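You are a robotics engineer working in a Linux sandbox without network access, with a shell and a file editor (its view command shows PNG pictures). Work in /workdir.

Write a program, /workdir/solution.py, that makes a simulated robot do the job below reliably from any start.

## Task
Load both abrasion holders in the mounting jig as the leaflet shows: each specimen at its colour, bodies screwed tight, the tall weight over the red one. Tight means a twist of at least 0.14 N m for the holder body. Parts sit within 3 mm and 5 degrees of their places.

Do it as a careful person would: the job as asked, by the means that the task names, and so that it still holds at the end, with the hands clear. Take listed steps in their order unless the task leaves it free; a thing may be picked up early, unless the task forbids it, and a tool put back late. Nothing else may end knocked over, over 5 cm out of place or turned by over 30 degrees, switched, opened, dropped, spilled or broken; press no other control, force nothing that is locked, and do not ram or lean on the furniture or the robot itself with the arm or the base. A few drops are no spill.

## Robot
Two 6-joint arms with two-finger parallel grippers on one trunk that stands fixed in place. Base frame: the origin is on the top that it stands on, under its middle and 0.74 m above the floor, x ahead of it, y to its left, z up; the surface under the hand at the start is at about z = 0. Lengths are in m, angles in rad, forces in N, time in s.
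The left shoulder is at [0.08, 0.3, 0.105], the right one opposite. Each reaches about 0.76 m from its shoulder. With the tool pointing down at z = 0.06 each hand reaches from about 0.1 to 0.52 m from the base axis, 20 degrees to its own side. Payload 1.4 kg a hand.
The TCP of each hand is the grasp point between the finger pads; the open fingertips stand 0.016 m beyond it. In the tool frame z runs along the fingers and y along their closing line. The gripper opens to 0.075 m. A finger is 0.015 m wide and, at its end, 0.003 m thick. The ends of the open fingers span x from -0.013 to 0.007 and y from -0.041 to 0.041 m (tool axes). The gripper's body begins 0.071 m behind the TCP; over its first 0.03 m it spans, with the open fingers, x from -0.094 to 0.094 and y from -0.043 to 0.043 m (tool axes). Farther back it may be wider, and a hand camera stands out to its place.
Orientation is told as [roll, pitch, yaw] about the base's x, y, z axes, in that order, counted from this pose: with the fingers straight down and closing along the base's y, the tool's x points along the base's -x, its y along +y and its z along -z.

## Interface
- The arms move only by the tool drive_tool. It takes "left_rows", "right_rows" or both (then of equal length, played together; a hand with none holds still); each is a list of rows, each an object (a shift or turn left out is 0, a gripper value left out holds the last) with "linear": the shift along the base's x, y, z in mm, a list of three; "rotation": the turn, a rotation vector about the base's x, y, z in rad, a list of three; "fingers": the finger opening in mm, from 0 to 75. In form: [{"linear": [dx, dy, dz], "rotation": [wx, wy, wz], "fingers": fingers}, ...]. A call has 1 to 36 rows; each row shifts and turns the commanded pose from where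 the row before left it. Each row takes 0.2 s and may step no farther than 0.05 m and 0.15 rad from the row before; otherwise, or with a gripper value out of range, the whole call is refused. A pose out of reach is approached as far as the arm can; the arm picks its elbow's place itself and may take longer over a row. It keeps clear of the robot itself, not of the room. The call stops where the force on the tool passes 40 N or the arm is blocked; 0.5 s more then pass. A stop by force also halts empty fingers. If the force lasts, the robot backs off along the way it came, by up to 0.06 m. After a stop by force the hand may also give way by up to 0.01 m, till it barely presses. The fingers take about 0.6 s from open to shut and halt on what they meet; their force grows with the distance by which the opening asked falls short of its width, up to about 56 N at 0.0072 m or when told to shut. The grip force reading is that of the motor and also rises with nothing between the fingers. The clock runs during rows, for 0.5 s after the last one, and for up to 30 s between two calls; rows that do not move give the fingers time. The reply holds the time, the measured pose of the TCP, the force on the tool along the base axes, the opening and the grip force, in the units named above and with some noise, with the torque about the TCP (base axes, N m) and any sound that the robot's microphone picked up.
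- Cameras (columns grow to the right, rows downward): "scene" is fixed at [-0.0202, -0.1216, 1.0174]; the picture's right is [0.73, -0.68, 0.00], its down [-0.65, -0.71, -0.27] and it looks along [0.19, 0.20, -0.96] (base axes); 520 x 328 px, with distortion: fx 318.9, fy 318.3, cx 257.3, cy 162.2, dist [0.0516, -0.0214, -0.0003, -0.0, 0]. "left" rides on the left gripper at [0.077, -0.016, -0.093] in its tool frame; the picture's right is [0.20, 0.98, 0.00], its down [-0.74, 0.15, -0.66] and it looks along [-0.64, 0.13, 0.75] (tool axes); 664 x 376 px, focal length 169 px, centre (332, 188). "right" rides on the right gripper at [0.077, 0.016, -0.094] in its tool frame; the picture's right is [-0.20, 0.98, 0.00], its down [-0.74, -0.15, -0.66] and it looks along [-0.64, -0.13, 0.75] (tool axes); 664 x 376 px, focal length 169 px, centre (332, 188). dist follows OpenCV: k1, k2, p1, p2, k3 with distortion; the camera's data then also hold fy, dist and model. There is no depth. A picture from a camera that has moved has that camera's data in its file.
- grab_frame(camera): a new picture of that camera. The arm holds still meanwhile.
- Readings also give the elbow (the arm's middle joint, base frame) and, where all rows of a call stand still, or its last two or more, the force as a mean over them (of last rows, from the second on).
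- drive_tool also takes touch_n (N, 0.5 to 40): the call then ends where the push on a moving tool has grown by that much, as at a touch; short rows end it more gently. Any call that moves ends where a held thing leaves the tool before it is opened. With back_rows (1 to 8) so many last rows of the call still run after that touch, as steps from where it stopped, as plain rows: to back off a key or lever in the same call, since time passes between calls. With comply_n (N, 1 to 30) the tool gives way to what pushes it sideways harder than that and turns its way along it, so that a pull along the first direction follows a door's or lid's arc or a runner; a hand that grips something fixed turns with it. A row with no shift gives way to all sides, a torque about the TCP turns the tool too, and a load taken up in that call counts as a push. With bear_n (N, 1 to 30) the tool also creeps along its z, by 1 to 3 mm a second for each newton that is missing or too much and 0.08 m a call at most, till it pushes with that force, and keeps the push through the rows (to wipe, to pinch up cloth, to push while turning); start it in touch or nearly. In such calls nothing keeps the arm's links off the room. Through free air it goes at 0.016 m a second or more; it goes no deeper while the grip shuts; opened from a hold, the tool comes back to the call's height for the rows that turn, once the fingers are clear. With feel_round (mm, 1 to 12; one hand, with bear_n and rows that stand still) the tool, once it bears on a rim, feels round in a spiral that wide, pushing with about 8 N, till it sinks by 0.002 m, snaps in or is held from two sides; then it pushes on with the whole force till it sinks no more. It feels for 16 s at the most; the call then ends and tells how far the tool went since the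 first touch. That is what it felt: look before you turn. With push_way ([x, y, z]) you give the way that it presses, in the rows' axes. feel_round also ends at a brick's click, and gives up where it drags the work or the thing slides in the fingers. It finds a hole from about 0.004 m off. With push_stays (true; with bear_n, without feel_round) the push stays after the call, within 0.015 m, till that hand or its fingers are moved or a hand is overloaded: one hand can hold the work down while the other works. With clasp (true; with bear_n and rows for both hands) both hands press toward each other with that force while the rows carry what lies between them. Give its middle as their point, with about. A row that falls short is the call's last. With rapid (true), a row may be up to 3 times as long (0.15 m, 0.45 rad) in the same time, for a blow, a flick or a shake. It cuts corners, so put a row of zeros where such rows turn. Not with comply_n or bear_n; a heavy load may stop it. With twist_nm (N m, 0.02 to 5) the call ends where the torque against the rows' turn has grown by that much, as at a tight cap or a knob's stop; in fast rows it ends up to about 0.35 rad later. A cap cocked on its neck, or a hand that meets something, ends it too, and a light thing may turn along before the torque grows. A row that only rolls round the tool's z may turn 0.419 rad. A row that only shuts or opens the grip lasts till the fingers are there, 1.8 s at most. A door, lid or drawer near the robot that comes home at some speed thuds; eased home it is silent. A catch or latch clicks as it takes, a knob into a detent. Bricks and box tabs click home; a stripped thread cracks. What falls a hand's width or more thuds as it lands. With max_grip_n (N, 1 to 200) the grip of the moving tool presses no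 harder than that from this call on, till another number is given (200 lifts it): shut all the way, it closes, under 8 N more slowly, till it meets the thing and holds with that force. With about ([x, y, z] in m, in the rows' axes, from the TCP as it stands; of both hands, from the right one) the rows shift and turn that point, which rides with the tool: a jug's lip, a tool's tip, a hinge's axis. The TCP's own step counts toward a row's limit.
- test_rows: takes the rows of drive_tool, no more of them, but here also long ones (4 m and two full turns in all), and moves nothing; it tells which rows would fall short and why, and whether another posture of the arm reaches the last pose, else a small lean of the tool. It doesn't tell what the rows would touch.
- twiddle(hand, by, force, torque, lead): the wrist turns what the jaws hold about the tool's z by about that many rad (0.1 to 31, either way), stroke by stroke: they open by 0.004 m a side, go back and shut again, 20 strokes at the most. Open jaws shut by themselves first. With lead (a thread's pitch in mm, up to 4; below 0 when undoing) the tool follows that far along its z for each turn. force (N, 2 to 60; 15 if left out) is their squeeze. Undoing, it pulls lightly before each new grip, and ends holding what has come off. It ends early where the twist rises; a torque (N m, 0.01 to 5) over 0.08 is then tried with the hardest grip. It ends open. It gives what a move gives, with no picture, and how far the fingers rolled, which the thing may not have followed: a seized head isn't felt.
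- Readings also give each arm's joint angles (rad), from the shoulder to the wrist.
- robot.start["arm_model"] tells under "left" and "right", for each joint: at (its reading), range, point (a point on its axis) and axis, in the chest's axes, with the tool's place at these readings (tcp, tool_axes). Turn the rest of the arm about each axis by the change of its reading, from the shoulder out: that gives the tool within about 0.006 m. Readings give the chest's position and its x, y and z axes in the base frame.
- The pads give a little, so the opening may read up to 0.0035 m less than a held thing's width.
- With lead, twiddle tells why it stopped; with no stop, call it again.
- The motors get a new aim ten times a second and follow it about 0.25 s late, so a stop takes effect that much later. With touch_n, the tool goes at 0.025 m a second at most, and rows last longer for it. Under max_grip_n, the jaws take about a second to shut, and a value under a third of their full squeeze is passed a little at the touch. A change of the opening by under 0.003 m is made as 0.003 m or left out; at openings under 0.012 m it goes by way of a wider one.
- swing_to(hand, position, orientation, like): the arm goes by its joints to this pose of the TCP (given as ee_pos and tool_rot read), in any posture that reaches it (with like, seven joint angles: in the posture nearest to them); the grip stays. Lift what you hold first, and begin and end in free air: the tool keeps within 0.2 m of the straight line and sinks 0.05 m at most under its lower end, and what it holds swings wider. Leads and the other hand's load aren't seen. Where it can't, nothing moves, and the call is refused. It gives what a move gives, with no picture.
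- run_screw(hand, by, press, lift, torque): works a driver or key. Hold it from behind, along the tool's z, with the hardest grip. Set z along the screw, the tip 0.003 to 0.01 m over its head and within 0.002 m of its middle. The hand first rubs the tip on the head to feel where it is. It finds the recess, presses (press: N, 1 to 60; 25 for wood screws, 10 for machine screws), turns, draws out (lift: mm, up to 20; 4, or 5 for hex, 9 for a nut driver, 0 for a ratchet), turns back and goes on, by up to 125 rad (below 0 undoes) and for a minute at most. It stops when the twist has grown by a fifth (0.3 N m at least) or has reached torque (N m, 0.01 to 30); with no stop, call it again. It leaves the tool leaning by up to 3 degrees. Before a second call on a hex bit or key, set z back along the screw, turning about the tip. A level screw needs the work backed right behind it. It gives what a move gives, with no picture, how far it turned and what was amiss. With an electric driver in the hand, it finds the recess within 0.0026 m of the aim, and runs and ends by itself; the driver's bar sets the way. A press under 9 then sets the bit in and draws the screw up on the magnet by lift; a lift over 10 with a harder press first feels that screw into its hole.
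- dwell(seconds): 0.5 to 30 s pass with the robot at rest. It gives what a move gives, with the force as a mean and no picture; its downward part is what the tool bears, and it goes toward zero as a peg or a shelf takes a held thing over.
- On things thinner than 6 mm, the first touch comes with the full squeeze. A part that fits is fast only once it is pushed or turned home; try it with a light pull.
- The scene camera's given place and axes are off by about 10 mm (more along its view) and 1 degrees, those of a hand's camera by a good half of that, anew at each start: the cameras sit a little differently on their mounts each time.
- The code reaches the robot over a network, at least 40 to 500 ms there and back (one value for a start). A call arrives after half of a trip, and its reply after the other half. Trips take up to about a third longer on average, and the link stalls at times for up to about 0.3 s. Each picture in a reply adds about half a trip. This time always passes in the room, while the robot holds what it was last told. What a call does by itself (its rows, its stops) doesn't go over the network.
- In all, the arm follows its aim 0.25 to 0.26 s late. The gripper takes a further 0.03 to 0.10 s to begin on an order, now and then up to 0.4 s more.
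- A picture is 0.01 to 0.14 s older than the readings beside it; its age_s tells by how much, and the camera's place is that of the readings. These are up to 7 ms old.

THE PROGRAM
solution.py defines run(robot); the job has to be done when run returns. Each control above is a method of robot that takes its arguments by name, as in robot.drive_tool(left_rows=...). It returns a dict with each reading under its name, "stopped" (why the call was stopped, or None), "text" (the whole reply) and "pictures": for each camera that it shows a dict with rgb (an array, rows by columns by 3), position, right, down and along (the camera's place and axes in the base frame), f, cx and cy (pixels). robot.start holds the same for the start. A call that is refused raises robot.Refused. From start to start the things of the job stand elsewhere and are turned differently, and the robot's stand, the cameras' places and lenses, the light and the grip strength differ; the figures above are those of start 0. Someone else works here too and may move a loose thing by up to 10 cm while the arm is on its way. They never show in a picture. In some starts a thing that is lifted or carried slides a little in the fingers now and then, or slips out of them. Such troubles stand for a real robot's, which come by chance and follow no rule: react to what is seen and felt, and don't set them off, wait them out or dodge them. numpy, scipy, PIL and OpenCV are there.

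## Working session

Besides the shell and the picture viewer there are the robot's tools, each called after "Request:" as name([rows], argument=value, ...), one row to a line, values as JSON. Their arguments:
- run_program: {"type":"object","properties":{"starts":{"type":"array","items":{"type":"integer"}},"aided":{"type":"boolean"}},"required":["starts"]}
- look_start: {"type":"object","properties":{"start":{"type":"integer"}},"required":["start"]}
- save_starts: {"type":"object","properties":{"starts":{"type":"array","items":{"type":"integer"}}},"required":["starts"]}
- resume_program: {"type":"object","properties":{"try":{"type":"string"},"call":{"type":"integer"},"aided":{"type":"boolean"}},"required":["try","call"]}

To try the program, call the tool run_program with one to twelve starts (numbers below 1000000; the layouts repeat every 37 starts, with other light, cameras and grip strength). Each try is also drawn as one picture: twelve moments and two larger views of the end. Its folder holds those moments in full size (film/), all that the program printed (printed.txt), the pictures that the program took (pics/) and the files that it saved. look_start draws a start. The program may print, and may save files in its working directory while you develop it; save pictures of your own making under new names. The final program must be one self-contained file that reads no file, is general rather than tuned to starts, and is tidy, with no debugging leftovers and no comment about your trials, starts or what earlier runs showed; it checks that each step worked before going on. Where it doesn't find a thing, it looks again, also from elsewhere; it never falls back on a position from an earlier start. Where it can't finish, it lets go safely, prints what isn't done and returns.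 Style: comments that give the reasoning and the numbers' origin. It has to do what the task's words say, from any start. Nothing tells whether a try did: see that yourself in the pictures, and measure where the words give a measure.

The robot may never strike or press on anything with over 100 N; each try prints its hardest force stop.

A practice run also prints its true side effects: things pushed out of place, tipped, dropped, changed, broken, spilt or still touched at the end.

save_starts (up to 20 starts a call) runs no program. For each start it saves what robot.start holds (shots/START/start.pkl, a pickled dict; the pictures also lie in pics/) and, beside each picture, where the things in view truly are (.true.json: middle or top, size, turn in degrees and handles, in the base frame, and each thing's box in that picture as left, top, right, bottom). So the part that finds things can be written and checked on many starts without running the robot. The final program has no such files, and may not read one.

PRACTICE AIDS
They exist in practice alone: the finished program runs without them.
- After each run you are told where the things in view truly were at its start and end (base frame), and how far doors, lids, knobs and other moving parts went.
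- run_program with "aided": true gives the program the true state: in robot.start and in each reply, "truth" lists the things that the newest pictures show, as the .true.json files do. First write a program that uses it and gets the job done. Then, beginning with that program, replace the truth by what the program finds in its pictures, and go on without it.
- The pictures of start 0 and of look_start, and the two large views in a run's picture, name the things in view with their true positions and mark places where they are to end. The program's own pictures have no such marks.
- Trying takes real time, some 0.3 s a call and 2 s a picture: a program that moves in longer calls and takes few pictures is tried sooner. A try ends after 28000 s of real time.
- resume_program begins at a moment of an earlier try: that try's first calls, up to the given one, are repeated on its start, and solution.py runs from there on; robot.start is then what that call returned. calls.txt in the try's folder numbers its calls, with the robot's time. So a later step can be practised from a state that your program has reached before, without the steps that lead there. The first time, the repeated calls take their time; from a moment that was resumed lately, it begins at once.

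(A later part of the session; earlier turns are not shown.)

```bash
cd /workdir && ls && wc -l src/* && ls runs | tail -20
```

```text
dev
pics
runs
shots
solution.py
src
start0
tmp
   252 src/a_base.py
   199 src/b_shapes.py
   302 src/c_vision.py
   286 src/d_scene.py
   209 src/e_arm.py
   185 src/f_plan.py
   677 src/g_job.py
  2110 total
031_start6
032_start11
032_start15
032_start21
032_start24
032_start32
032_start43
033_start11
034_start11
035_start11
036_start11
037_start11
038_start11
039_start11
040_start19
040_start20
040_start22
040_start26
040_start27
040_start28
```

```bash
cd /workdir && cat src/a_base.py src/b_shapes.py
```

```text
"""Load two abrasion holders in their mounting jig, as the leaflet shows."""
import copy
from collections import namedtuple

import cv2
import numpy as np
from scipy.spatial import ConvexHull
from scipy.spatial.transform import Rotation

MM = 0.001
UP = np.array([0.0, 0.0, 1.0])
FINGERS_DOWN = np.diag([-1.0, 1.0, -1.0])   # the tool's axes at roll = pitch = yaw = 0


# ---------------------------------------------------------------------------- geometry

def turn(w):
    """Rotation matrices of rotation vectors."""
    w = np.asarray(w, float)
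    return Rotation.from_rotvec(w.reshape(-1, 3)).as_matrix().reshape(w.shape + (3,))


def turn_of(R):
    """Rotation vectors of rotation matrices."""
    return Rotation.from_matrix(R.reshape(-1, 3, 3)).as_rotvec().reshape(R.shape[:-1])


def about_z(angle):
    return turn(np.multiply.outer(angle, UP))


def yaw_of(R):
    return np.arctan2(R[1, 0] - R[0, 1], R[0, 0] + R[1, 1])


def wrap(angle, period=2 * np.pi):
    return (angle + period / 2) % period - period / 2


def unit(v):
    return v / (np.linalg.norm(v, axis=-1, keepdims=True) + 1e-12)


def apply(R, v):
    return (R @ v[..., None])[..., 0]


def twists(point, R):
    """Shifts along and turns about the axes R at a point, as six twists at the origin."""
    J = np.zeros((6, 6))
    J[:3, :3] = J[3:, 3:] = R
    J[:3, 3:] = np.cross(point, R.T).T
    return J


# A pose, with the twist that a change of each entry of the belief gives it.
Frame = namedtuple("Frame", "p R J")


def attach(parent, p, R, entries, belief):
    """The frame at (p, R) in the parent, corrected by six entries of the belief."""
    error = belief.x[entries]
    place = parent.p + parent.R @ (p + error[:3])
    J = parent.J.copy()
    J[:, entries] += twists(place, parent.R)
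    return Frame(place, parent.R @ turn(error[3:]) @ R, J)


class Belief:
    """One Kalman filter over the errors of both arms and the poses of all things."""

    SIZE = 240

    def __init__(self):
        self.x = np.zeros(self.SIZE)
        self.P = np.zeros((self.SIZE, self.SIZE))
        self.used = 0

    def add(self, sigma):
        entries = np.arange(self.used, self.used + len(sigma))
        self.used += len(sigma)
        self.reset(entries, sigma)
        return entries

    def reset(self, entries, sigma):
        self.fade(entries, np.zeros(len(entries)), sigma)

    def fade(self, entries, keep, sigma):
        """Keep a share of what is known of these entries; the rest is noise of size sigma."""
        self.x[entries] *= keep
        self.P[entries] *= keep[:, None]
        self.P[:, entries] *= keep
        self.P[entries, entries] += (1 - keep ** 2) * np.square(sigma)

    def loosen(self, entries, sigma):
        self.P[entries, entries] += np.square(sigma)

    def copy(self):
        return self.x.copy(), self.P.copy()

    def restore(self, saved):
        self.x, self.P = saved[0].copy(), saved[1].copy()

    def measure(self, J, miss, sigma):
        gain = np.linalg.solve(J @ self.P @ J.T + np.eye(len(J)) * sigma ** 2, J @ self.P).T
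        self.x += gain @ miss
        self.P -= gain @ J @ self.P

    def frame(self, posture=None):
        """The table: the root of all frames."""
        return Frame(np.zeros(3), np.eye(3), np.zeros((6, self.SIZE)))


# ---------------------------------------------------------------------------- the arms' model

class Chain:
    """Kinematics of one arm as its readings tell them, for many postures at once."""

    def __init__(self, model, chest):
        moving = [i for i, (low, high) in enumerate(model["range"]) if high > low]
        self.moving = moving
        self.zero = np.array(model["at"])[moving]
        self.limits = np.array(model["range"])[moving]
        self.points = np.array(model["point"])[moving] + chest
        self.axes = unit(np.array(model["axis"])[moving])
        self.tcp = np.array(model["tcp"]) + chest
        self.tool = Rotation.from_matrix(np.array(model["tool_axes"]).T).as_matrix()
        self.cross = np.cross(np.eye(3), self.axes[:, None])
        self.foot = self.points[0] * [1, 1, 0]

    def forward(self, q):
        """TCP, tool axes, and a point and the axis of each joint."""
        angle = (q - self.zero)[..., None, None]
        steps = np.eye(3) + np.sin(angle) * self.cross + (1 - np.cos(angle)) * (self.cross @ self.cross)
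        R, shift, points, axes = np.eye(3), np.zeros(q.shape[:-1] + (3,)), [], []
        for i in range(6):
            points.append(R @ self.points[i] + shift)
            R = R @ steps[..., i, :, :]
            axes.append(R @ self.axes[i])
            shift = points[-1] - R @ self.points[i]
        return R @ self.tcp + shift, R @ self.tool, np.stack(points, -2), np.stack(axes, -2)

    def inverse(self, p, R, seed=None):
        """Joint angles for tool poses (Newton's method), and which of them could be solved."""
        p = np.broadcast_to(p, np.broadcast_shapes(p.shape, R.shape[:-1]))
        if seed is None:
            # Elbow up and wrist unflipped, as the arm starts; turned toward the pose.
            away = p - self.foot
            bearing = np.arctan2(away[..., 1], away[..., 0])
            roll = wrap(bearing - np.arctan2(-R[..., 0, 1], R[..., 1, 1]))
            side = self.axes[0, 2]
            seed = np.stack(np.broadcast_arrays(side * bearing, 0.3, 1.3, 1.2, np.pi / 2, side * roll), -1)
        q = np.array(np.broadcast_to(seed, p.shape[:-1] + (6,)))
        for _ in range(14):
            at, axes_at, points, axes = self.forward(q)
            miss = np.concatenate([p - at, turn_of(R @ np.swapaxes(axes_at, -1, -2))], -1)
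            if np.abs(miss).max() < 1e-6:
                break
            Jt = np.concatenate([np.cross(axes, at[..., None, :] - points), axes], -1)
            normal = Jt @ np.swapaxes(Jt, -1, -2) + 1e-6 * np.eye(6)
            step = np.linalg.solve(normal, Jt @ miss[..., None])[..., 0]
            q += step / np.maximum(1, np.abs(step).max(-1, keepdims=True) / 0.4)
        return q, np.abs(miss).max(-1) < 1e-4

    def room(self, q):
        """The angle left to the nearest joint limit."""
        return np.minimum(q - self.limits[:, 0], self.limits[:, 1] - q).min(-1)

    def torques(self, q, payload=0.0):
        """Gravity's torque on each joint (N m), from rough masses at elbow, wrist and gripper."""
        p, R, points, axes = self.forward(q)
        torque = np.zeros(q.shape)
        for mass, place, carried_by in ((1.4, points[..., 2, :], 2), (1.0, points[..., 3, :], 3),
                                        (0.9, p + R @ [-0.035, 0, -0.11], 6), (payload, p, 6)):
            torque[..., :carried_by] -= 9.81 * mass * np.cross(axes, place[..., None, :] - points)[..., :carried_by, 2]
        return torque


# What is read of an arm at one moment; side tells which way each joint last moved (-1 to 1).
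Posture = namedtuple("Posture", "arm q side opening payload")


class ArmModel:
    """Where a hand and its camera truly are, given the readings and the belief."""

    # What the fixed errors leave unexplained, per joint; it changes as the joint moves.
    DRIFT = np.array([1.2, 1.0, 1.0, 1.5, 2.0, 2.5]) * 1e-3

    def __init__(self, name, start, belief):
        self.name, self.belief = name, belief
        self.chain = Chain(start["arm_model"][name], np.array([0, 0, round(start["chest position"][2], 3)]))
        p, R = self.read_pose(start)
        picture = start["pictures"][name]
        self.mount = R.T @ (picture["position"] - p), R.T @ camera_axes(picture)
        self.posture = Posture(self, self.chain.zero, np.zeros(6), start[name + "_gripper_width"], 0.0)
        # Priors: the hands lie 2 to 6 degrees from their readings, shared out over the joints'
        # zeros, their sag (rad per N m), their play and the stand; the cameras are 5 mm and
        # half a degree off on their mounts.
        self.offset = belief.add([0.025] * 6)
        self.sag = belief.add([0, 0.004, 0.005, 0.01, 0.01, 0.01])
        self.play = belief.add([0.002] * 6)
        self.stand = belief.add([0.008, 0.004, 0.003] + [0.015] * 3)
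        self.lens = belief.add([0.005] * 3 + [0.007] * 3)
        self.drift = belief.add(self.DRIFT)

    def read_pose(self, reply):
        rot = Rotation.from_euler("xyz", reply[self.name + "_tool_rot"])
        return np.array(reply[self.name + "_ee_pos"]), rot.as_matrix() @ FINGERS_DOWN

    def errors(self, posture):
        """The entries of the belief that add to the joints' readings, each with its factor."""
        return ((self.offset, 1), (self.sag, self.chain.torques(posture.q, posture.payload)),
                (self.play, -posture.side), (self.drift, 1))

    def bend(self, posture):
        return sum(self.belief.x[entries] * factor for entries, factor in self.errors(posture))

    def footing(self):
        return attach(self.belief.frame(), self.chain.foot, np.eye(3), self.stand, self.belief)

    def truly(self, posture):
        """Like Chain.forward, but with all that is known of the arm's errors."""
        stand, foot = self.footing(), self.chain.foot
        p, R, points, axes = self.chain.forward(posture.q + self.bend(posture))
        return stand.p + (p - foot) @ stand.R.T, stand.R @ R, stand.p + (points - foot) @ stand.R.T, axes @ stand.R.T

    def reach(self, p, R, seed=None):
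        """The readings at which the tool truly has these poses, and the room left to the limits."""
        stand = self.footing()
        bent, solved = self.chain.inverse((p - stand.p) @ stand.R + self.chain.foot, stand.R.T @ R, seed)
        q = bent
        for _ in range(2):
            q = bent - self.bend(self.posture._replace(q=q))
        return q, np.where(solved, self.chain.room(q), -1)

    def frame(self, posture=None):
        """The tool's true frame, now or in an earlier posture."""
        if posture is None or posture.arm is not self:
            posture = self.posture
        p, R, points, axes = self.truly(posture)
        J = self.footing().J
        for entries, factor in self.errors(posture):
            J[:, entries] = np.vstack([np.cross(points, axes).T, axes.T]) * factor
        return Frame(p, R, J)

    def camera(self, posture=None):
        return attach(self.frame(posture), *self.mount, self.lens, self.belief)


def camera_axes(picture):
    axes = np.array([picture["right"], picture["down"], picture["along"]]).T
    return Rotation.from_matrix(axes).as_matrix()
from a_base import *  # dev


# ---------------------------------------------------------------------------- shapes

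def ring_of(radius, z, n, centre=(0, 0), phase=0.0):
    a = phase + np.arange(n) * 2 * np.pi / n
    return np.c_[centre[0] + radius * np.cos(a), centre[1] + radius * np.sin(a), np.full(n, float(z))]


def hexagon(flats, z, centre=(0, 0)):
    """Corners of a hexagon that wide across its flats, one of them along y."""
    return ring_of(flats / np.sqrt(3), z, 6, centre, np.pi / 6)


def rectangle(length, width, z, centre=(0, 0)):
    corners = np.array([[-1, -1], [1, -1], [1, 1], [-1, 1]]) * [length / 2, width / 2] + centre
    return np.c_[corners, np.full(4, float(z))]


def faces(*corners):
    """The planes (normal, offset) that bound the convex hull of corners given in mm."""
    return np.unique(ConvexHull(np.vstack(corners) * MM).equations.round(6), axis=0)


class Shape:
    """The edges that a thing shows and the convex pieces, some with a hole, that it fills (mm)."""

    def __init__(self):
        self.points, self.ways = np.zeros((0, 3)), np.zeros((0, 3))
        self.walls, self.pieces, self.corners = [], [], np.zeros((0, 3))

    def edge(self, points, ways):
        self.points = np.vstack([self.points, points * MM])
        self.ways = np.vstack([self.ways, np.broadcast_to(unit(ways), points.shape)])

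    def line(self, a, b, n):
        a, b = np.array(a, float), np.array(b, float)
        self.edge(a + np.outer((np.arange(n) + 1) / (n + 1), b - a), b - a)

    def outline(self, corners, counts):
        for i, corner in enumerate(corners):
            self.line(corners[i - 1], corner, counts[i % len(counts)])

    def circle(self, radius, z, n, centre=(0, 0)):
        self.edge(ring_of(radius, z, n, centre), ring_of(1, 0, n, phase=np.pi / 2))

    def piece(self, *corners, hole=None):
        self.pieces.append((faces(*corners), hole))
        self.corners = np.vstack([self.corners, np.vstack(corners) * MM])

    def lathe(self, outside, bore=(), centre=(0, 0), n=36):
        """A turned part from its outer and inner profile, each a list of (radius, height)."""
        for radius, z in (*outside, *bore):
            self.circle(radius, z, n if radius > 13 else n // 2, centre)
        hole = None
        if bore:
            radius, bottom = max(bore)[0], min(z for _, z in bore)
            hole = faces(ring_of(radius, bottom - 0.5, 20, centre), ring_of(radius, 200, 20, centre))
        for (r0, z0), (r1, z1) in zip(outside, outside[1:]):
            if z1 > z0:
                self.piece(ring_of(r0, z0, 20, centre), ring_of(r1, z1, 20, centre), hole=hole)
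            if z1 > z0 + 5:
                self.walls.append(np.array([*centre, r0, z0, r1, z1]) * MM)
        return self

    def edges_from(self, eye):
        """Points on the edges and their directions, with the round walls' outlines seen from eye."""
        points, ways = [self.points], [self.ways]
        for x, y, r0, z0, r1, z1 in self.walls:
            dx, dy = eye[0] - x, eye[1] - y
            cosine = (r0 + (r1 - r0) * (eye[2] - z0) / (z1 - z0)) / np.hypot(dx, dy)
            if abs(cosine) < 0.9:
                along = np.linspace(0.15, 0.85, 3 + int((z1 - z0 + 0.0013) / 0.004))
                for a in np.arctan2(dy, dx) + np.arccos(cosine) * np.array([-1, 1]):
                    low, high = (np.array([x + r * np.cos(a), y + r * np.sin(a), z]) for r, z in ((r0, z0), (r1, z1)))
                    points.append(low + np.outer(along, high - low))
                    ways.append(np.tile(unit(high - low), (len(along), 1)))
        return np.vstack(points), np.vstack(ways)

    def distance(self, points):
        """How far the points are from the shape, at least."""
        return np.min([(points @ planes[:, :3].T + planes[:, 3]).max(-1) for planes, _ in self.pieces], 0)

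    def hides(self, points, eye, grow):
        """Which points the shape, grown by so much, hides from the eye."""
        low, high = self.corners.min(0), self.corners.max(0)
        rays, middle = unit(eye - points), (low + high) / 2 - points
        passing = middle - rays * (middle * rays).sum(1, keepdims=True).clip(0)
        near = np.linalg.norm(passing, axis=1) < np.linalg.norm(high - low) / 2 + 0.002
        if not near.any():
            return near
        points = points[near]

        def span(planes, grow):
            depth = points @ planes[:, :3].T + planes[:, 3] - grow
            rate = (eye - points) @ planes[:, :3].T
            at = -depth / np.where(np.abs(rate) < 1e-9, 1e-9, rate)
            return np.where(rate <= -1e-9, at, 0).max(1).clip(0), np.where(rate > -1e-9, at, 1).min(1).clip(max=1)

        hidden = np.zeros(len(points), bool)
        for planes, hole in self.pieces:
            enter, leave = span(planes, grow)
            hit = enter < leave
            if hole is not None and hit.any():
                free_from, free_to = span(hole, -grow)
                hit &= (enter < free_from) | (leave > free_to)
            hidden |= hit
        near[near] = hidden
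        return near


# All sizes are in mm, measured in close pictures of the hand cameras. A thing's origin is the
# middle of its underside; x runs along the jig and the board, y away from the robot.

def jig_shape():
    """A plate with two hexagonal pockets, a label before each, and four screws."""
    jig = Shape()
    jig.piece(rectangle(230, 115.8, 0), rectangle(230, 115.8, 11))
    for z in (0, 11):
        jig.outline(rectangle(230, 115.8, z), (14, 28))
    for x in (-55, 55):
        at = (x, 8)
        jig.piece(hexagon(66, 11, at), hexagon(66, 16.8, at), hole=faces(hexagon(53.6, 0, at), hexagon(53.6, 99, at)))
        for flats in (53.6, 66):
            for z in (11, 16.8):
                jig.outline(hexagon(flats, z, at), (4,))
        jig.outline(rectangle(25.8, 13.8, 12.1, (x - 20, -44)), (3, 6))
        for y in (-46.1, 46.1):
            jig.circle(4.3, 14.3, 6, (np.sign(x) * 103.2, y))
    return jig


def board_shape():
    """A plate with two sleeves for the spindles and four pedestals for the discs."""
    board = Shape()
    board.piece(rectangle(180, 120, 0), rectangle(180, 120, 8.5))
    for z in (0, 8.5):
        board.outline(rectangle(180, 120, z), (16, 24))
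    for y in (-30, 30):
        board.lathe([(10.8, 8.5), (10.8, 33.4)], [(6.3, 33.4)], centre=(62, y), n=16)
        for x in (-60, 0):
            board.piece(ring_of(10, 8.5, 12, (x, y)), ring_of(10, 20, 12, (x, y)))
    return board


def ring_shape():
    """A threaded collar on a hexagon, with a lip inside that carries the specimen."""
    ring = Shape().lathe([(22.4, 5.9), (22.4, 15.2)], [(19.6, 14.7), (19.6, 1.6), (14.3, 1.6)])
    ring.piece(hexagon(50.1, 0), hexagon(50.1, 5.9), hole=ring.pieces[0][1])
    for z in (0, 5.9):
        ring.outline(hexagon(50.1, z), (6,))
    return ring


def spindle_shape():
    """A shaft with a collar. Its lower end mirrors the ground, and a dark bore would pass for it."""
    spindle = Shape().lathe([(4.9, 0), (4.9, 39.8), (8.5, 39.8), (8.5, 54), (4.9, 54), (4.9, 91.2), (3.3, 95)])
    above = spindle.points[:, 2] > 0
    spindle.points, spindle.ways = spindle.points[above], spindle.ways[above]
    return spindle


def finger_shape(side):
    """A finger in the tool's axes, with its pad at y = 0: it grows thicker and wider upward."""
    finger = Shape()
    levels = [np.array([(6.5, 0, z), (6.5, side * thick, z), (far, side * thick, z), (far, 0, z)])
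              for z, thick, far in ((16, 2.6, -5.9), (-10.9, 7.4, -25.9), (-50, 23.7, -55), (-71, 27, -45))]
    for low, high in zip(levels, levels[1:]):
        finger.piece(low, high)
    for corner, level, n in ((1, 0, 12), (1, 1, 16), (3, 0, 12), (3, 1, 12)):
        finger.line(levels[level][corner], levels[level + 1][corner], n)
    finger.line(levels[0][0], levels[0][3], 5)
    finger.line(levels[0][0], levels[0][1], 2)
    return finger


def block(*corners):
    shape = Shape()
    shape.piece(*corners)
    return shape


SHAPES = {
    "jig": jig_shape(),
    "board": board_shape(),
    "leaflet": block(rectangle(420, 193, 0), rectangle(420, 6, 265)),
    "ring": ring_shape(),
    "specimen": Shape().lathe([(18.7, 0), (18.7, 2)]),
    "foam": Shape().lathe([(18.7, 0), (18.7, 3)]),
    "insert": Shape().lathe([(18.5, 0), (18.5, 3.5), (7.35, 3.5), (7.35, 15.3), (6.5, 20)]),
    "body": Shape().lathe([(27.6, 0), (27.6, 18.3), (11.95, 26.3), (11.95, 48)], [(5.3, 46.8)]),
    "spindle": spindle_shape(),
    "low weight": Shape().lathe([(26.8, 0), (26.8, 19.6)], [(6.2, 18.2)]),
    "tall weight": Shape().lathe([(26.8, 0), (26.8, 30.7)], [(6.2, 29.3)]),
    ("finger", 1): finger_shape(1),
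    ("finger", -1): finger_shape(-1),
    "palm": block(rectangle(80, 125, -62, (-25, 0)), rectangle(100, 125, -140, (-25, 0))),
}
```

```bash
cd /workdir && cat src/c_vision.py
```

```text
from b_shapes import *  # dev


# ---------------------------------------------------------------------------- things and pictures

class Thing:
    """A shape at a pose in its parent's frame: on the table, on another thing or in a hand."""

    def __init__(self, kind, belief):
        self.kind, self.shape, self.belief = kind, SHAPES[kind], belief
        self.entries = belief.add([0] * 6)
        self.swell = belief.add([0])
        self.parent, self.last_place = None, np.array([0.3, 0, 0])      # not found yet
        self.colour = None      # only the discs have one of their own
        self.rack = None        # what it is or was taken from, and where it stood on that

    def put(self, parent, p, R, sigma):
        self.parent, self.p, self.R = parent, np.array(p, float), R
        self.belief.reset(self.entries, sigma)
        # Blur and glare move edges by about 0.3 mm, so the thing looks too large or too small,
        # and that must not be taken for its distance.
        self.belief.reset(self.swell, [0.0008 / np.ptp(self.shape.corners, axis=0).max()])

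    def forget(self):
        self.parent, self.last_place = None, self.frame().p * [1, 1, 0]

    def hand_over(self, parent, sigma):
        """Leave the thing where it is, but let it belong to another frame from now on."""
        own, new = self.frame(), parent.frame()
        self.put(parent, (own.p - new.p) @ new.R, new.R.T @ own.R, sigma)

    def frame(self, posture=None):
        return attach(self.parent.frame(posture), self.p, self.R, self.entries, self.belief)


class HandPart:
    """A finger (side 1 or -1) or the gripper's body (side 0)."""

    def __init__(self, arm, side):
        self.parent, self.side = arm, side
        self.kind = ("finger", side) if side else "palm"
        self.shape, self.swell = SHAPES[self.kind], []

    def frame(self, posture):
        tool = self.parent.frame(posture)
        return tool._replace(p=tool.p + tool.R[:, 1] * self.side * posture.opening / 2)


def sample(image, pixels, how=cv2.INTER_LINEAR, border=cv2.BORDER_CONSTANT):
    pixels = pixels.astype(np.float32).clip(-999, 9999)
    return cv2.remap(image, pixels[..., 0], pixels[..., 1], how, borderMode=border)


Fit = namedtuple("Fit", "quality points shift gain step spread")
NO_FIT = Fit(0.0, 0, 0.0, None, None, None)


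class View:
    """A hand camera's picture, and the fitting of known shapes to its edges."""

    def __init__(self, picture, posture):
        self.posture, self.arm, self.belief = posture, posture.arm, posture.arm.belief
        self.focal = picture["f"]
        self.centre = np.array([picture["cx"], picture["cy"]]) - 0.5    # pixel middles are whole numbers
        self.image = cv2.GaussianBlur(picture["rgb"].astype(np.float32), (0, 0), 0.6)
        self.size = np.array(self.image.shape[1::-1])
        self.hand = [HandPart(self.arm, side) for side in (1, -1, 0)]
        self.layers = {}

    def camera(self):
        return self.arm.camera(self.posture)

    def project(self, local):
        return local[..., :2] / np.maximum(local[..., 2:], 0.005) * self.focal + self.centre

    def pixels(self, points):
        camera = self.camera()
        return self.project((points - camera.p) @ camera.R)

    def on_level(self, pixel, z):
        """Where a pixel's ray meets the height z, and the area (m2) that the pixel covers there."""
        camera = self.camera()
        ray = camera.R @ np.append((pixel - self.centre) / self.focal, 1)
        depth = (camera.p[2] - z) / max(-ray[2], 1e-3)
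        return camera.p + depth * ray, (depth / self.focal) ** 2 / max(-ray[2], 1e-3)

    def pin(self, thing, point, pixel):
        """Tell the belief that this point of the thing shows at that pixel."""
        camera, frame = self.camera(), thing.frame(self.posture)
        at = frame.p + frame.R @ point
        local = (at - camera.p) @ camera.R
        pull = np.c_[np.eye(2), -local[:2] / local[2]] @ camera.R.T * self.focal / local[2]
        self.belief.measure(np.c_[pull, np.cross(at, pull)] @ (frame.J - camera.J), pixel - self.project(local), 1.5)

    def tints(self):
        """Logarithms of red over green, blue over green and brightness, less those of the table.

        Taking the green table as the reference removes the camera's colour cast and exposure.
        """
        if "tints" not in self.layers:
            r, g, b = np.log(self.image + 12).transpose(2, 0, 1)
            tints = np.dstack([r - g, b - g, (r + g + b) / 3])
            near = tints[:self.size[1] // 2:3, ::3].reshape(-1, 3)      # the half that looks down
            green = (near[:, :2] < -0.06).all(1)
            table = np.median(near[green], 0) if green.sum() > 300 else np.array([-0.2, -0.2, 5.0])
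            self.layers["tints"] = (tints - table).astype(np.float32)
        return self.layers["tints"]

    def mask(self, colour):
        """Which pixels have that colour; the limits lie about halfway between the colours."""
        if colour not in self.layers:
            red, blue, light = self.tints().transpose(2, 0, 1)
            if colour == "table":
                mask = (red + blue < 0.2) & (np.abs(red - blue) < 0.13) & (light > -1.1)
            elif colour == "odd":
                # Chrome mirrors the table's colour, but it isn't as even as the table.
                rough = cv2.morphologyEx(light, cv2.MORPH_GRADIENT, np.ones((3, 3))) > 0.2
                mask = rough | (self.mask("table") == 0)
            elif colour == "red":
                mask = (red > 0.5) & (red - blue > 0.25) & (blue > -0.02)
            elif colour == "blue":
                mask = (blue > 0.3) & (blue - red > 0.23)
            else:       # yellow
                mask = (red > 0.08) & (red < 0.45) & (red - blue > 0.13)
            self.layers[colour] = mask.astype(np.float32)
        return self.layers[colour]

    def free(self):
        """Which pixels the hand leaves free."""
        if "free" not in self.layers:
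            camera = self.camera()
            pixels = np.stack(np.meshgrid(*(np.arange(2, n, 4) for n in self.size)), -1)
            rays = np.dstack([(pixels - self.centre) / self.focal, np.ones(pixels.shape[:2])])
            free = self.visible(camera.p + 0.5 * rays.reshape(-1, 3) @ camera.R.T, ()).reshape(pixels.shape[:2])
            self.layers["free"] = cv2.resize(free.astype(np.float32), tuple(self.size), interpolation=cv2.INTER_NEAREST)
        return self.layers["free"]

    def spots(self, colour):
        """Middle pixel, place and area of each patch of a colour, taken as lying 15 mm high."""
        mask = self.mask(colour)
        _, _, stats, middles = cv2.connectedComponentsWithStats(mask.astype(np.uint8))
        found = []
        for count, pixel in zip(stats[1:, cv2.CC_STAT_AREA], middles[1:]):
            place, area = self.on_level(pixel, 0.015)
            if count >= 6 and np.linalg.norm(place - self.camera().p) < 0.6:
                found.append((pixel, place, area * count))
        return found

    def ways(self, blur):
        """Thin edges as (cos, sin) of twice their normal's angle: clutter cancels when blurred."""
        if 0 not in self.layers:
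            gx, gy = (cv2.Scharr(self.image, -1, dx, 1 - dx) / 32 for dx in (1, 0))
            xx, yy, xy = (cv2.GaussianBlur((a * b).mean(2), (0, 0), 0.5) for a, b in ((gx, gx), (gy, gy), (gx, gy)))
            power = xx + yy + 1e-3
            crest = power / cv2.dilate(power, np.ones((3, 3)))
            # Chrome against the table and black on black give weak edges, so all edges that
            # stand out from the grain count alike.
            grain = max(4 * np.median(power), 4.0)
            self.layers[0] = np.dstack([xx - yy, 2 * xy]) * (crest / (power + grain))[..., None]
        if blur not in self.layers:
            self.layers[blur] = cv2.GaussianBlur(self.layers[0], (0, 0), blur)
        return self.layers[blur]

    def visible(self, points, others, own=None, camera=None):
        """Which points (table frame) lie in the picture, hidden by neither the hand nor the things."""
        camera = camera or self.camera()
        local = (points - camera.p) @ camera.R
        pixels = self.project(local)
        seen = (local[:, 2] > 0.02) & (pixels > 3).all(1) & (pixels < self.size - 4).all(1)
        for other in (*self.hand, *others):
            if other is not own and seen.any():
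                frame = other.frame(self.posture)
                seen[seen] = ~other.shape.hides((points[seen] - frame.p) @ frame.R, (camera.p - frame.p) @ frame.R,
                                                0.001 if other in self.hand else 0.0005)
        return seen

    def edges(self, thing, frame, camera, others):
        """The thing's visible edge points and their directions, in the camera's axes."""
        eye = (camera.p - frame.p) @ frame.R
        points, ways = thing.shape.edges_from(eye)
        keep = ~thing.shape.hides(points, eye, -0.0002)
        points, ways = points[keep] @ frame.R.T + frame.p, ways[keep] @ frame.R.T
        keep = self.visible(points, others, thing, camera)
        nearer = self.belief.x[thing.swell].sum() * self.middle(thing, frame, camera)
        return (points[keep] - camera.p) @ camera.R - nearer, ways[keep] @ camera.R

    def without(self, things):
        """A copy in which the edges of these things are wiped out, so that they pass for no other's."""
        self.ways(0)
        view = copy.copy(self)
        view.layers = {0: self.layers[0].copy()}
        for thing in things:
            points, ways = self.edges(thing, thing.frame(self.posture), self.camera(), things)
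            ends = self.project(np.stack([points - 0.004 * ways, points + 0.004 * ways], 1))
            cv2.polylines(view.layers[0], ends.round().astype(np.int32), False, (0, 0), 2)
        return view

    def middle(self, thing, frame, camera):
        return (frame.p + frame.R @ thing.shape.corners.mean(0) - camera.p) @ camera.R

    def normals(self, points, ways):
        return unit(np.cross(points, ways)[..., :2])

    def agreement(self, points, normals, blur):
        """How well the picture's edges follow the model's, point by point (1 at the most)."""
        doubled = np.stack([normals[..., 0] ** 2 - normals[..., 1] ** 2, 2 * normals[..., 0] * normals[..., 1]], -1)
        return (sample(self.ways(blur), self.project(points)) * doubled).sum(-1)

    def offsets(self, pixels, normals, reach):
        """The distance (px) along each normal to the best edge within reach, and its weight."""
        steps = np.arange(-reach - 1, reach + 1.1, 0.25)
        line = pixels[:, None] + steps[:, None] * normals[:, None]
        beside = normals[:, None, ::-1] * [0.8, -0.8]
        profile = sum(sample(self.image, line + k * beside, cv2.INTER_CUBIC, cv2.BORDER_REPLICATE) for k in (-1, 0, 1)) / 3
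        slope, steps = np.linalg.norm(profile[:, 6:] - profile[:, :-6], axis=2), steps[4:-4]
        before, at, after = slope[:, :-2], slope[:, 1:-1], slope[:, 2:]
        worth = np.sqrt(at) * ((at >= before) & (at > after)) * np.exp(-0.5 * (steps / reach) ** 2)
        best = np.arange(len(pixels)), worth.argmax(1)
        bend = np.minimum(before[best] - 2 * at[best] + after[best], -1e-6)
        weight = (worth[best] > 0) * at[best] ** 2 / (at[best] ** 2 + 20 ** 2)
        return steps[best[1]] + (0.125 * (before[best] - after[best]) / bend).clip(-0.25, 0.25), weight

    def fit(self, thing, others=()):
        """Search the poses that the belief allows for the one at which the thing's edges match.

        The pose relative to the camera is written as six standard deviations (step), so that the
        same search serves a thing on the table, a thing in the fingers and an uncalibrated camera.
        """
        camera, frame = self.camera(), thing.frame(self.posture)
        points, ways = self.edges(thing, frame, camera, others)
        if len(points) < 15:
            return NO_FIT
        pivot = points.mean(0)
        pivot_at = camera.p + camera.R @ pivot
        J = np.linalg.solve(twists(pivot_at, camera.R), frame.J - camera.J)
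        J[:3, thing.swell] -= self.middle(thing, frame, camera)[:, None]
        # The added floor stands for the errors of the shapes, which no number of pictures removes.
        root = np.linalg.cholesky(J @ self.belief.P @ J.T + np.diag([1e-4] * 3 + [7e-4] * 3) ** 2)

        def moved(points, ways, step):
            motion = step @ root.T
            Rt = np.swapaxes(turn(motion[..., 3:]), -1, -2)
            return (points - pivot) @ Rt + pivot + motion[..., None, :3], ways @ Rt

        def slopes(points, normals):
            pull = np.c_[normals, -(normals * points[:, :2]).sum(1) / points[:, 2]] * self.focal / points[:, 2:]
            return np.c_[pull, np.cross(points - pivot, pull)] @ root

        def refine(points, ways, step):
            for reach in (2.5, 2, 1.5, 1.25, 1.25):
                at, along = moved(points, ways, step)
                normals = self.normals(at, along)
                miss, weight = self.offsets(self.project(at), normals, reach)
                # Neighbouring points err alike: all of them count as 60 points of 0.35 px at most.
                weight *= min(1, 60 / len(at)) / 0.35 ** 2
                A, change = slopes(at, normals), np.zeros(6)
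                for _ in range(3):
                    robust = weight / (1 + ((miss - A @ change) / (0.35 * reach)) ** 2)
                    information = np.eye(6) + A.T @ (A * robust[:, None])
                    change = np.linalg.solve(information, A.T @ (robust * miss) - step)
                step = step + change
            at, along = moved(points, ways, step)
            quality = self.agreement(at[None], self.normals(at, along), 0.4).mean()
            return quality - 0.002 * step @ step, quality, step, information

        # Coarse to fine: keep the best poses and scatter new ones round them, ever closer.
        A = slopes(points, self.normals(points, ways))
        sizes, directions = np.linalg.eigh(A.T @ A / len(A))
        sizes = np.sqrt(sizes.clip(1e-9))       # px per standard deviation
        few = np.linspace(0, len(points) - 1, min(len(points), 140)).astype(int)
        random, beam = np.random.default_rng(0), np.zeros((1, 6))
        scatter = 1.4 * np.ones(6)
        count = int(np.clip(60 * np.prod(1 + sizes / 1.5), 200, 4000))
        for blur in (8, 5, 3, 2, 1.3, 0.8):
            if blur <= max(0.5 * sizes.max(), 0.8):
                steps = beam[np.arange(count) % len(beam)]
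                steps[len(beam):] += (random.standard_normal((count - len(beam), 6)) * scatter) @ directions.T
                at, along = moved(points[few], ways[few], steps)
                score = self.agreement(at, self.normals(at, along), blur).mean(1) * max(blur, 1) - 0.002 * (steps ** 2).sum(1)
                beam = steps[np.argsort(-score)[:count // 25]]
                scatter = np.minimum(0.7 * blur / sizes, 0.5)
        starts = [beam[0]]
        for step in beam:
            if len(starts) < 3 and all(np.sqrt(np.mean((A @ (step - s)) ** 2)) > 1.2 for s in starts):
                starts.append(step)
        step = max((refine(points, ways, s) for s in starts), key=lambda result: result[0])[2]

        if np.abs(A @ step).max() > 3:      # far from the guess, other edges are in sight
            motion = root @ step
            back = turn(-motion[3:])
            shifted = camera._replace(p=pivot_at - camera.R @ back @ (pivot + motion[:3]), R=camera.R @ back)
            points, ways = self.edges(thing, frame, shifted, others)
            if len(points) < 15:
                return NO_FIT
            points, ways = (points - pivot - motion[:3]) @ back.T + pivot, ways @ back.T
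        _, quality, step, information = refine(points, ways, step)
        gain = np.linalg.solve(root, J @ self.belief.P).T
        return Fit(quality, len(points), np.linalg.norm(step), gain, step, np.linalg.inv(information))

    def accept(self, fit):
        self.belief.x += fit.gain @ fit.step
        self.belief.P -= fit.gain @ (np.eye(6) - fit.spread) @ fit.gain.T
```

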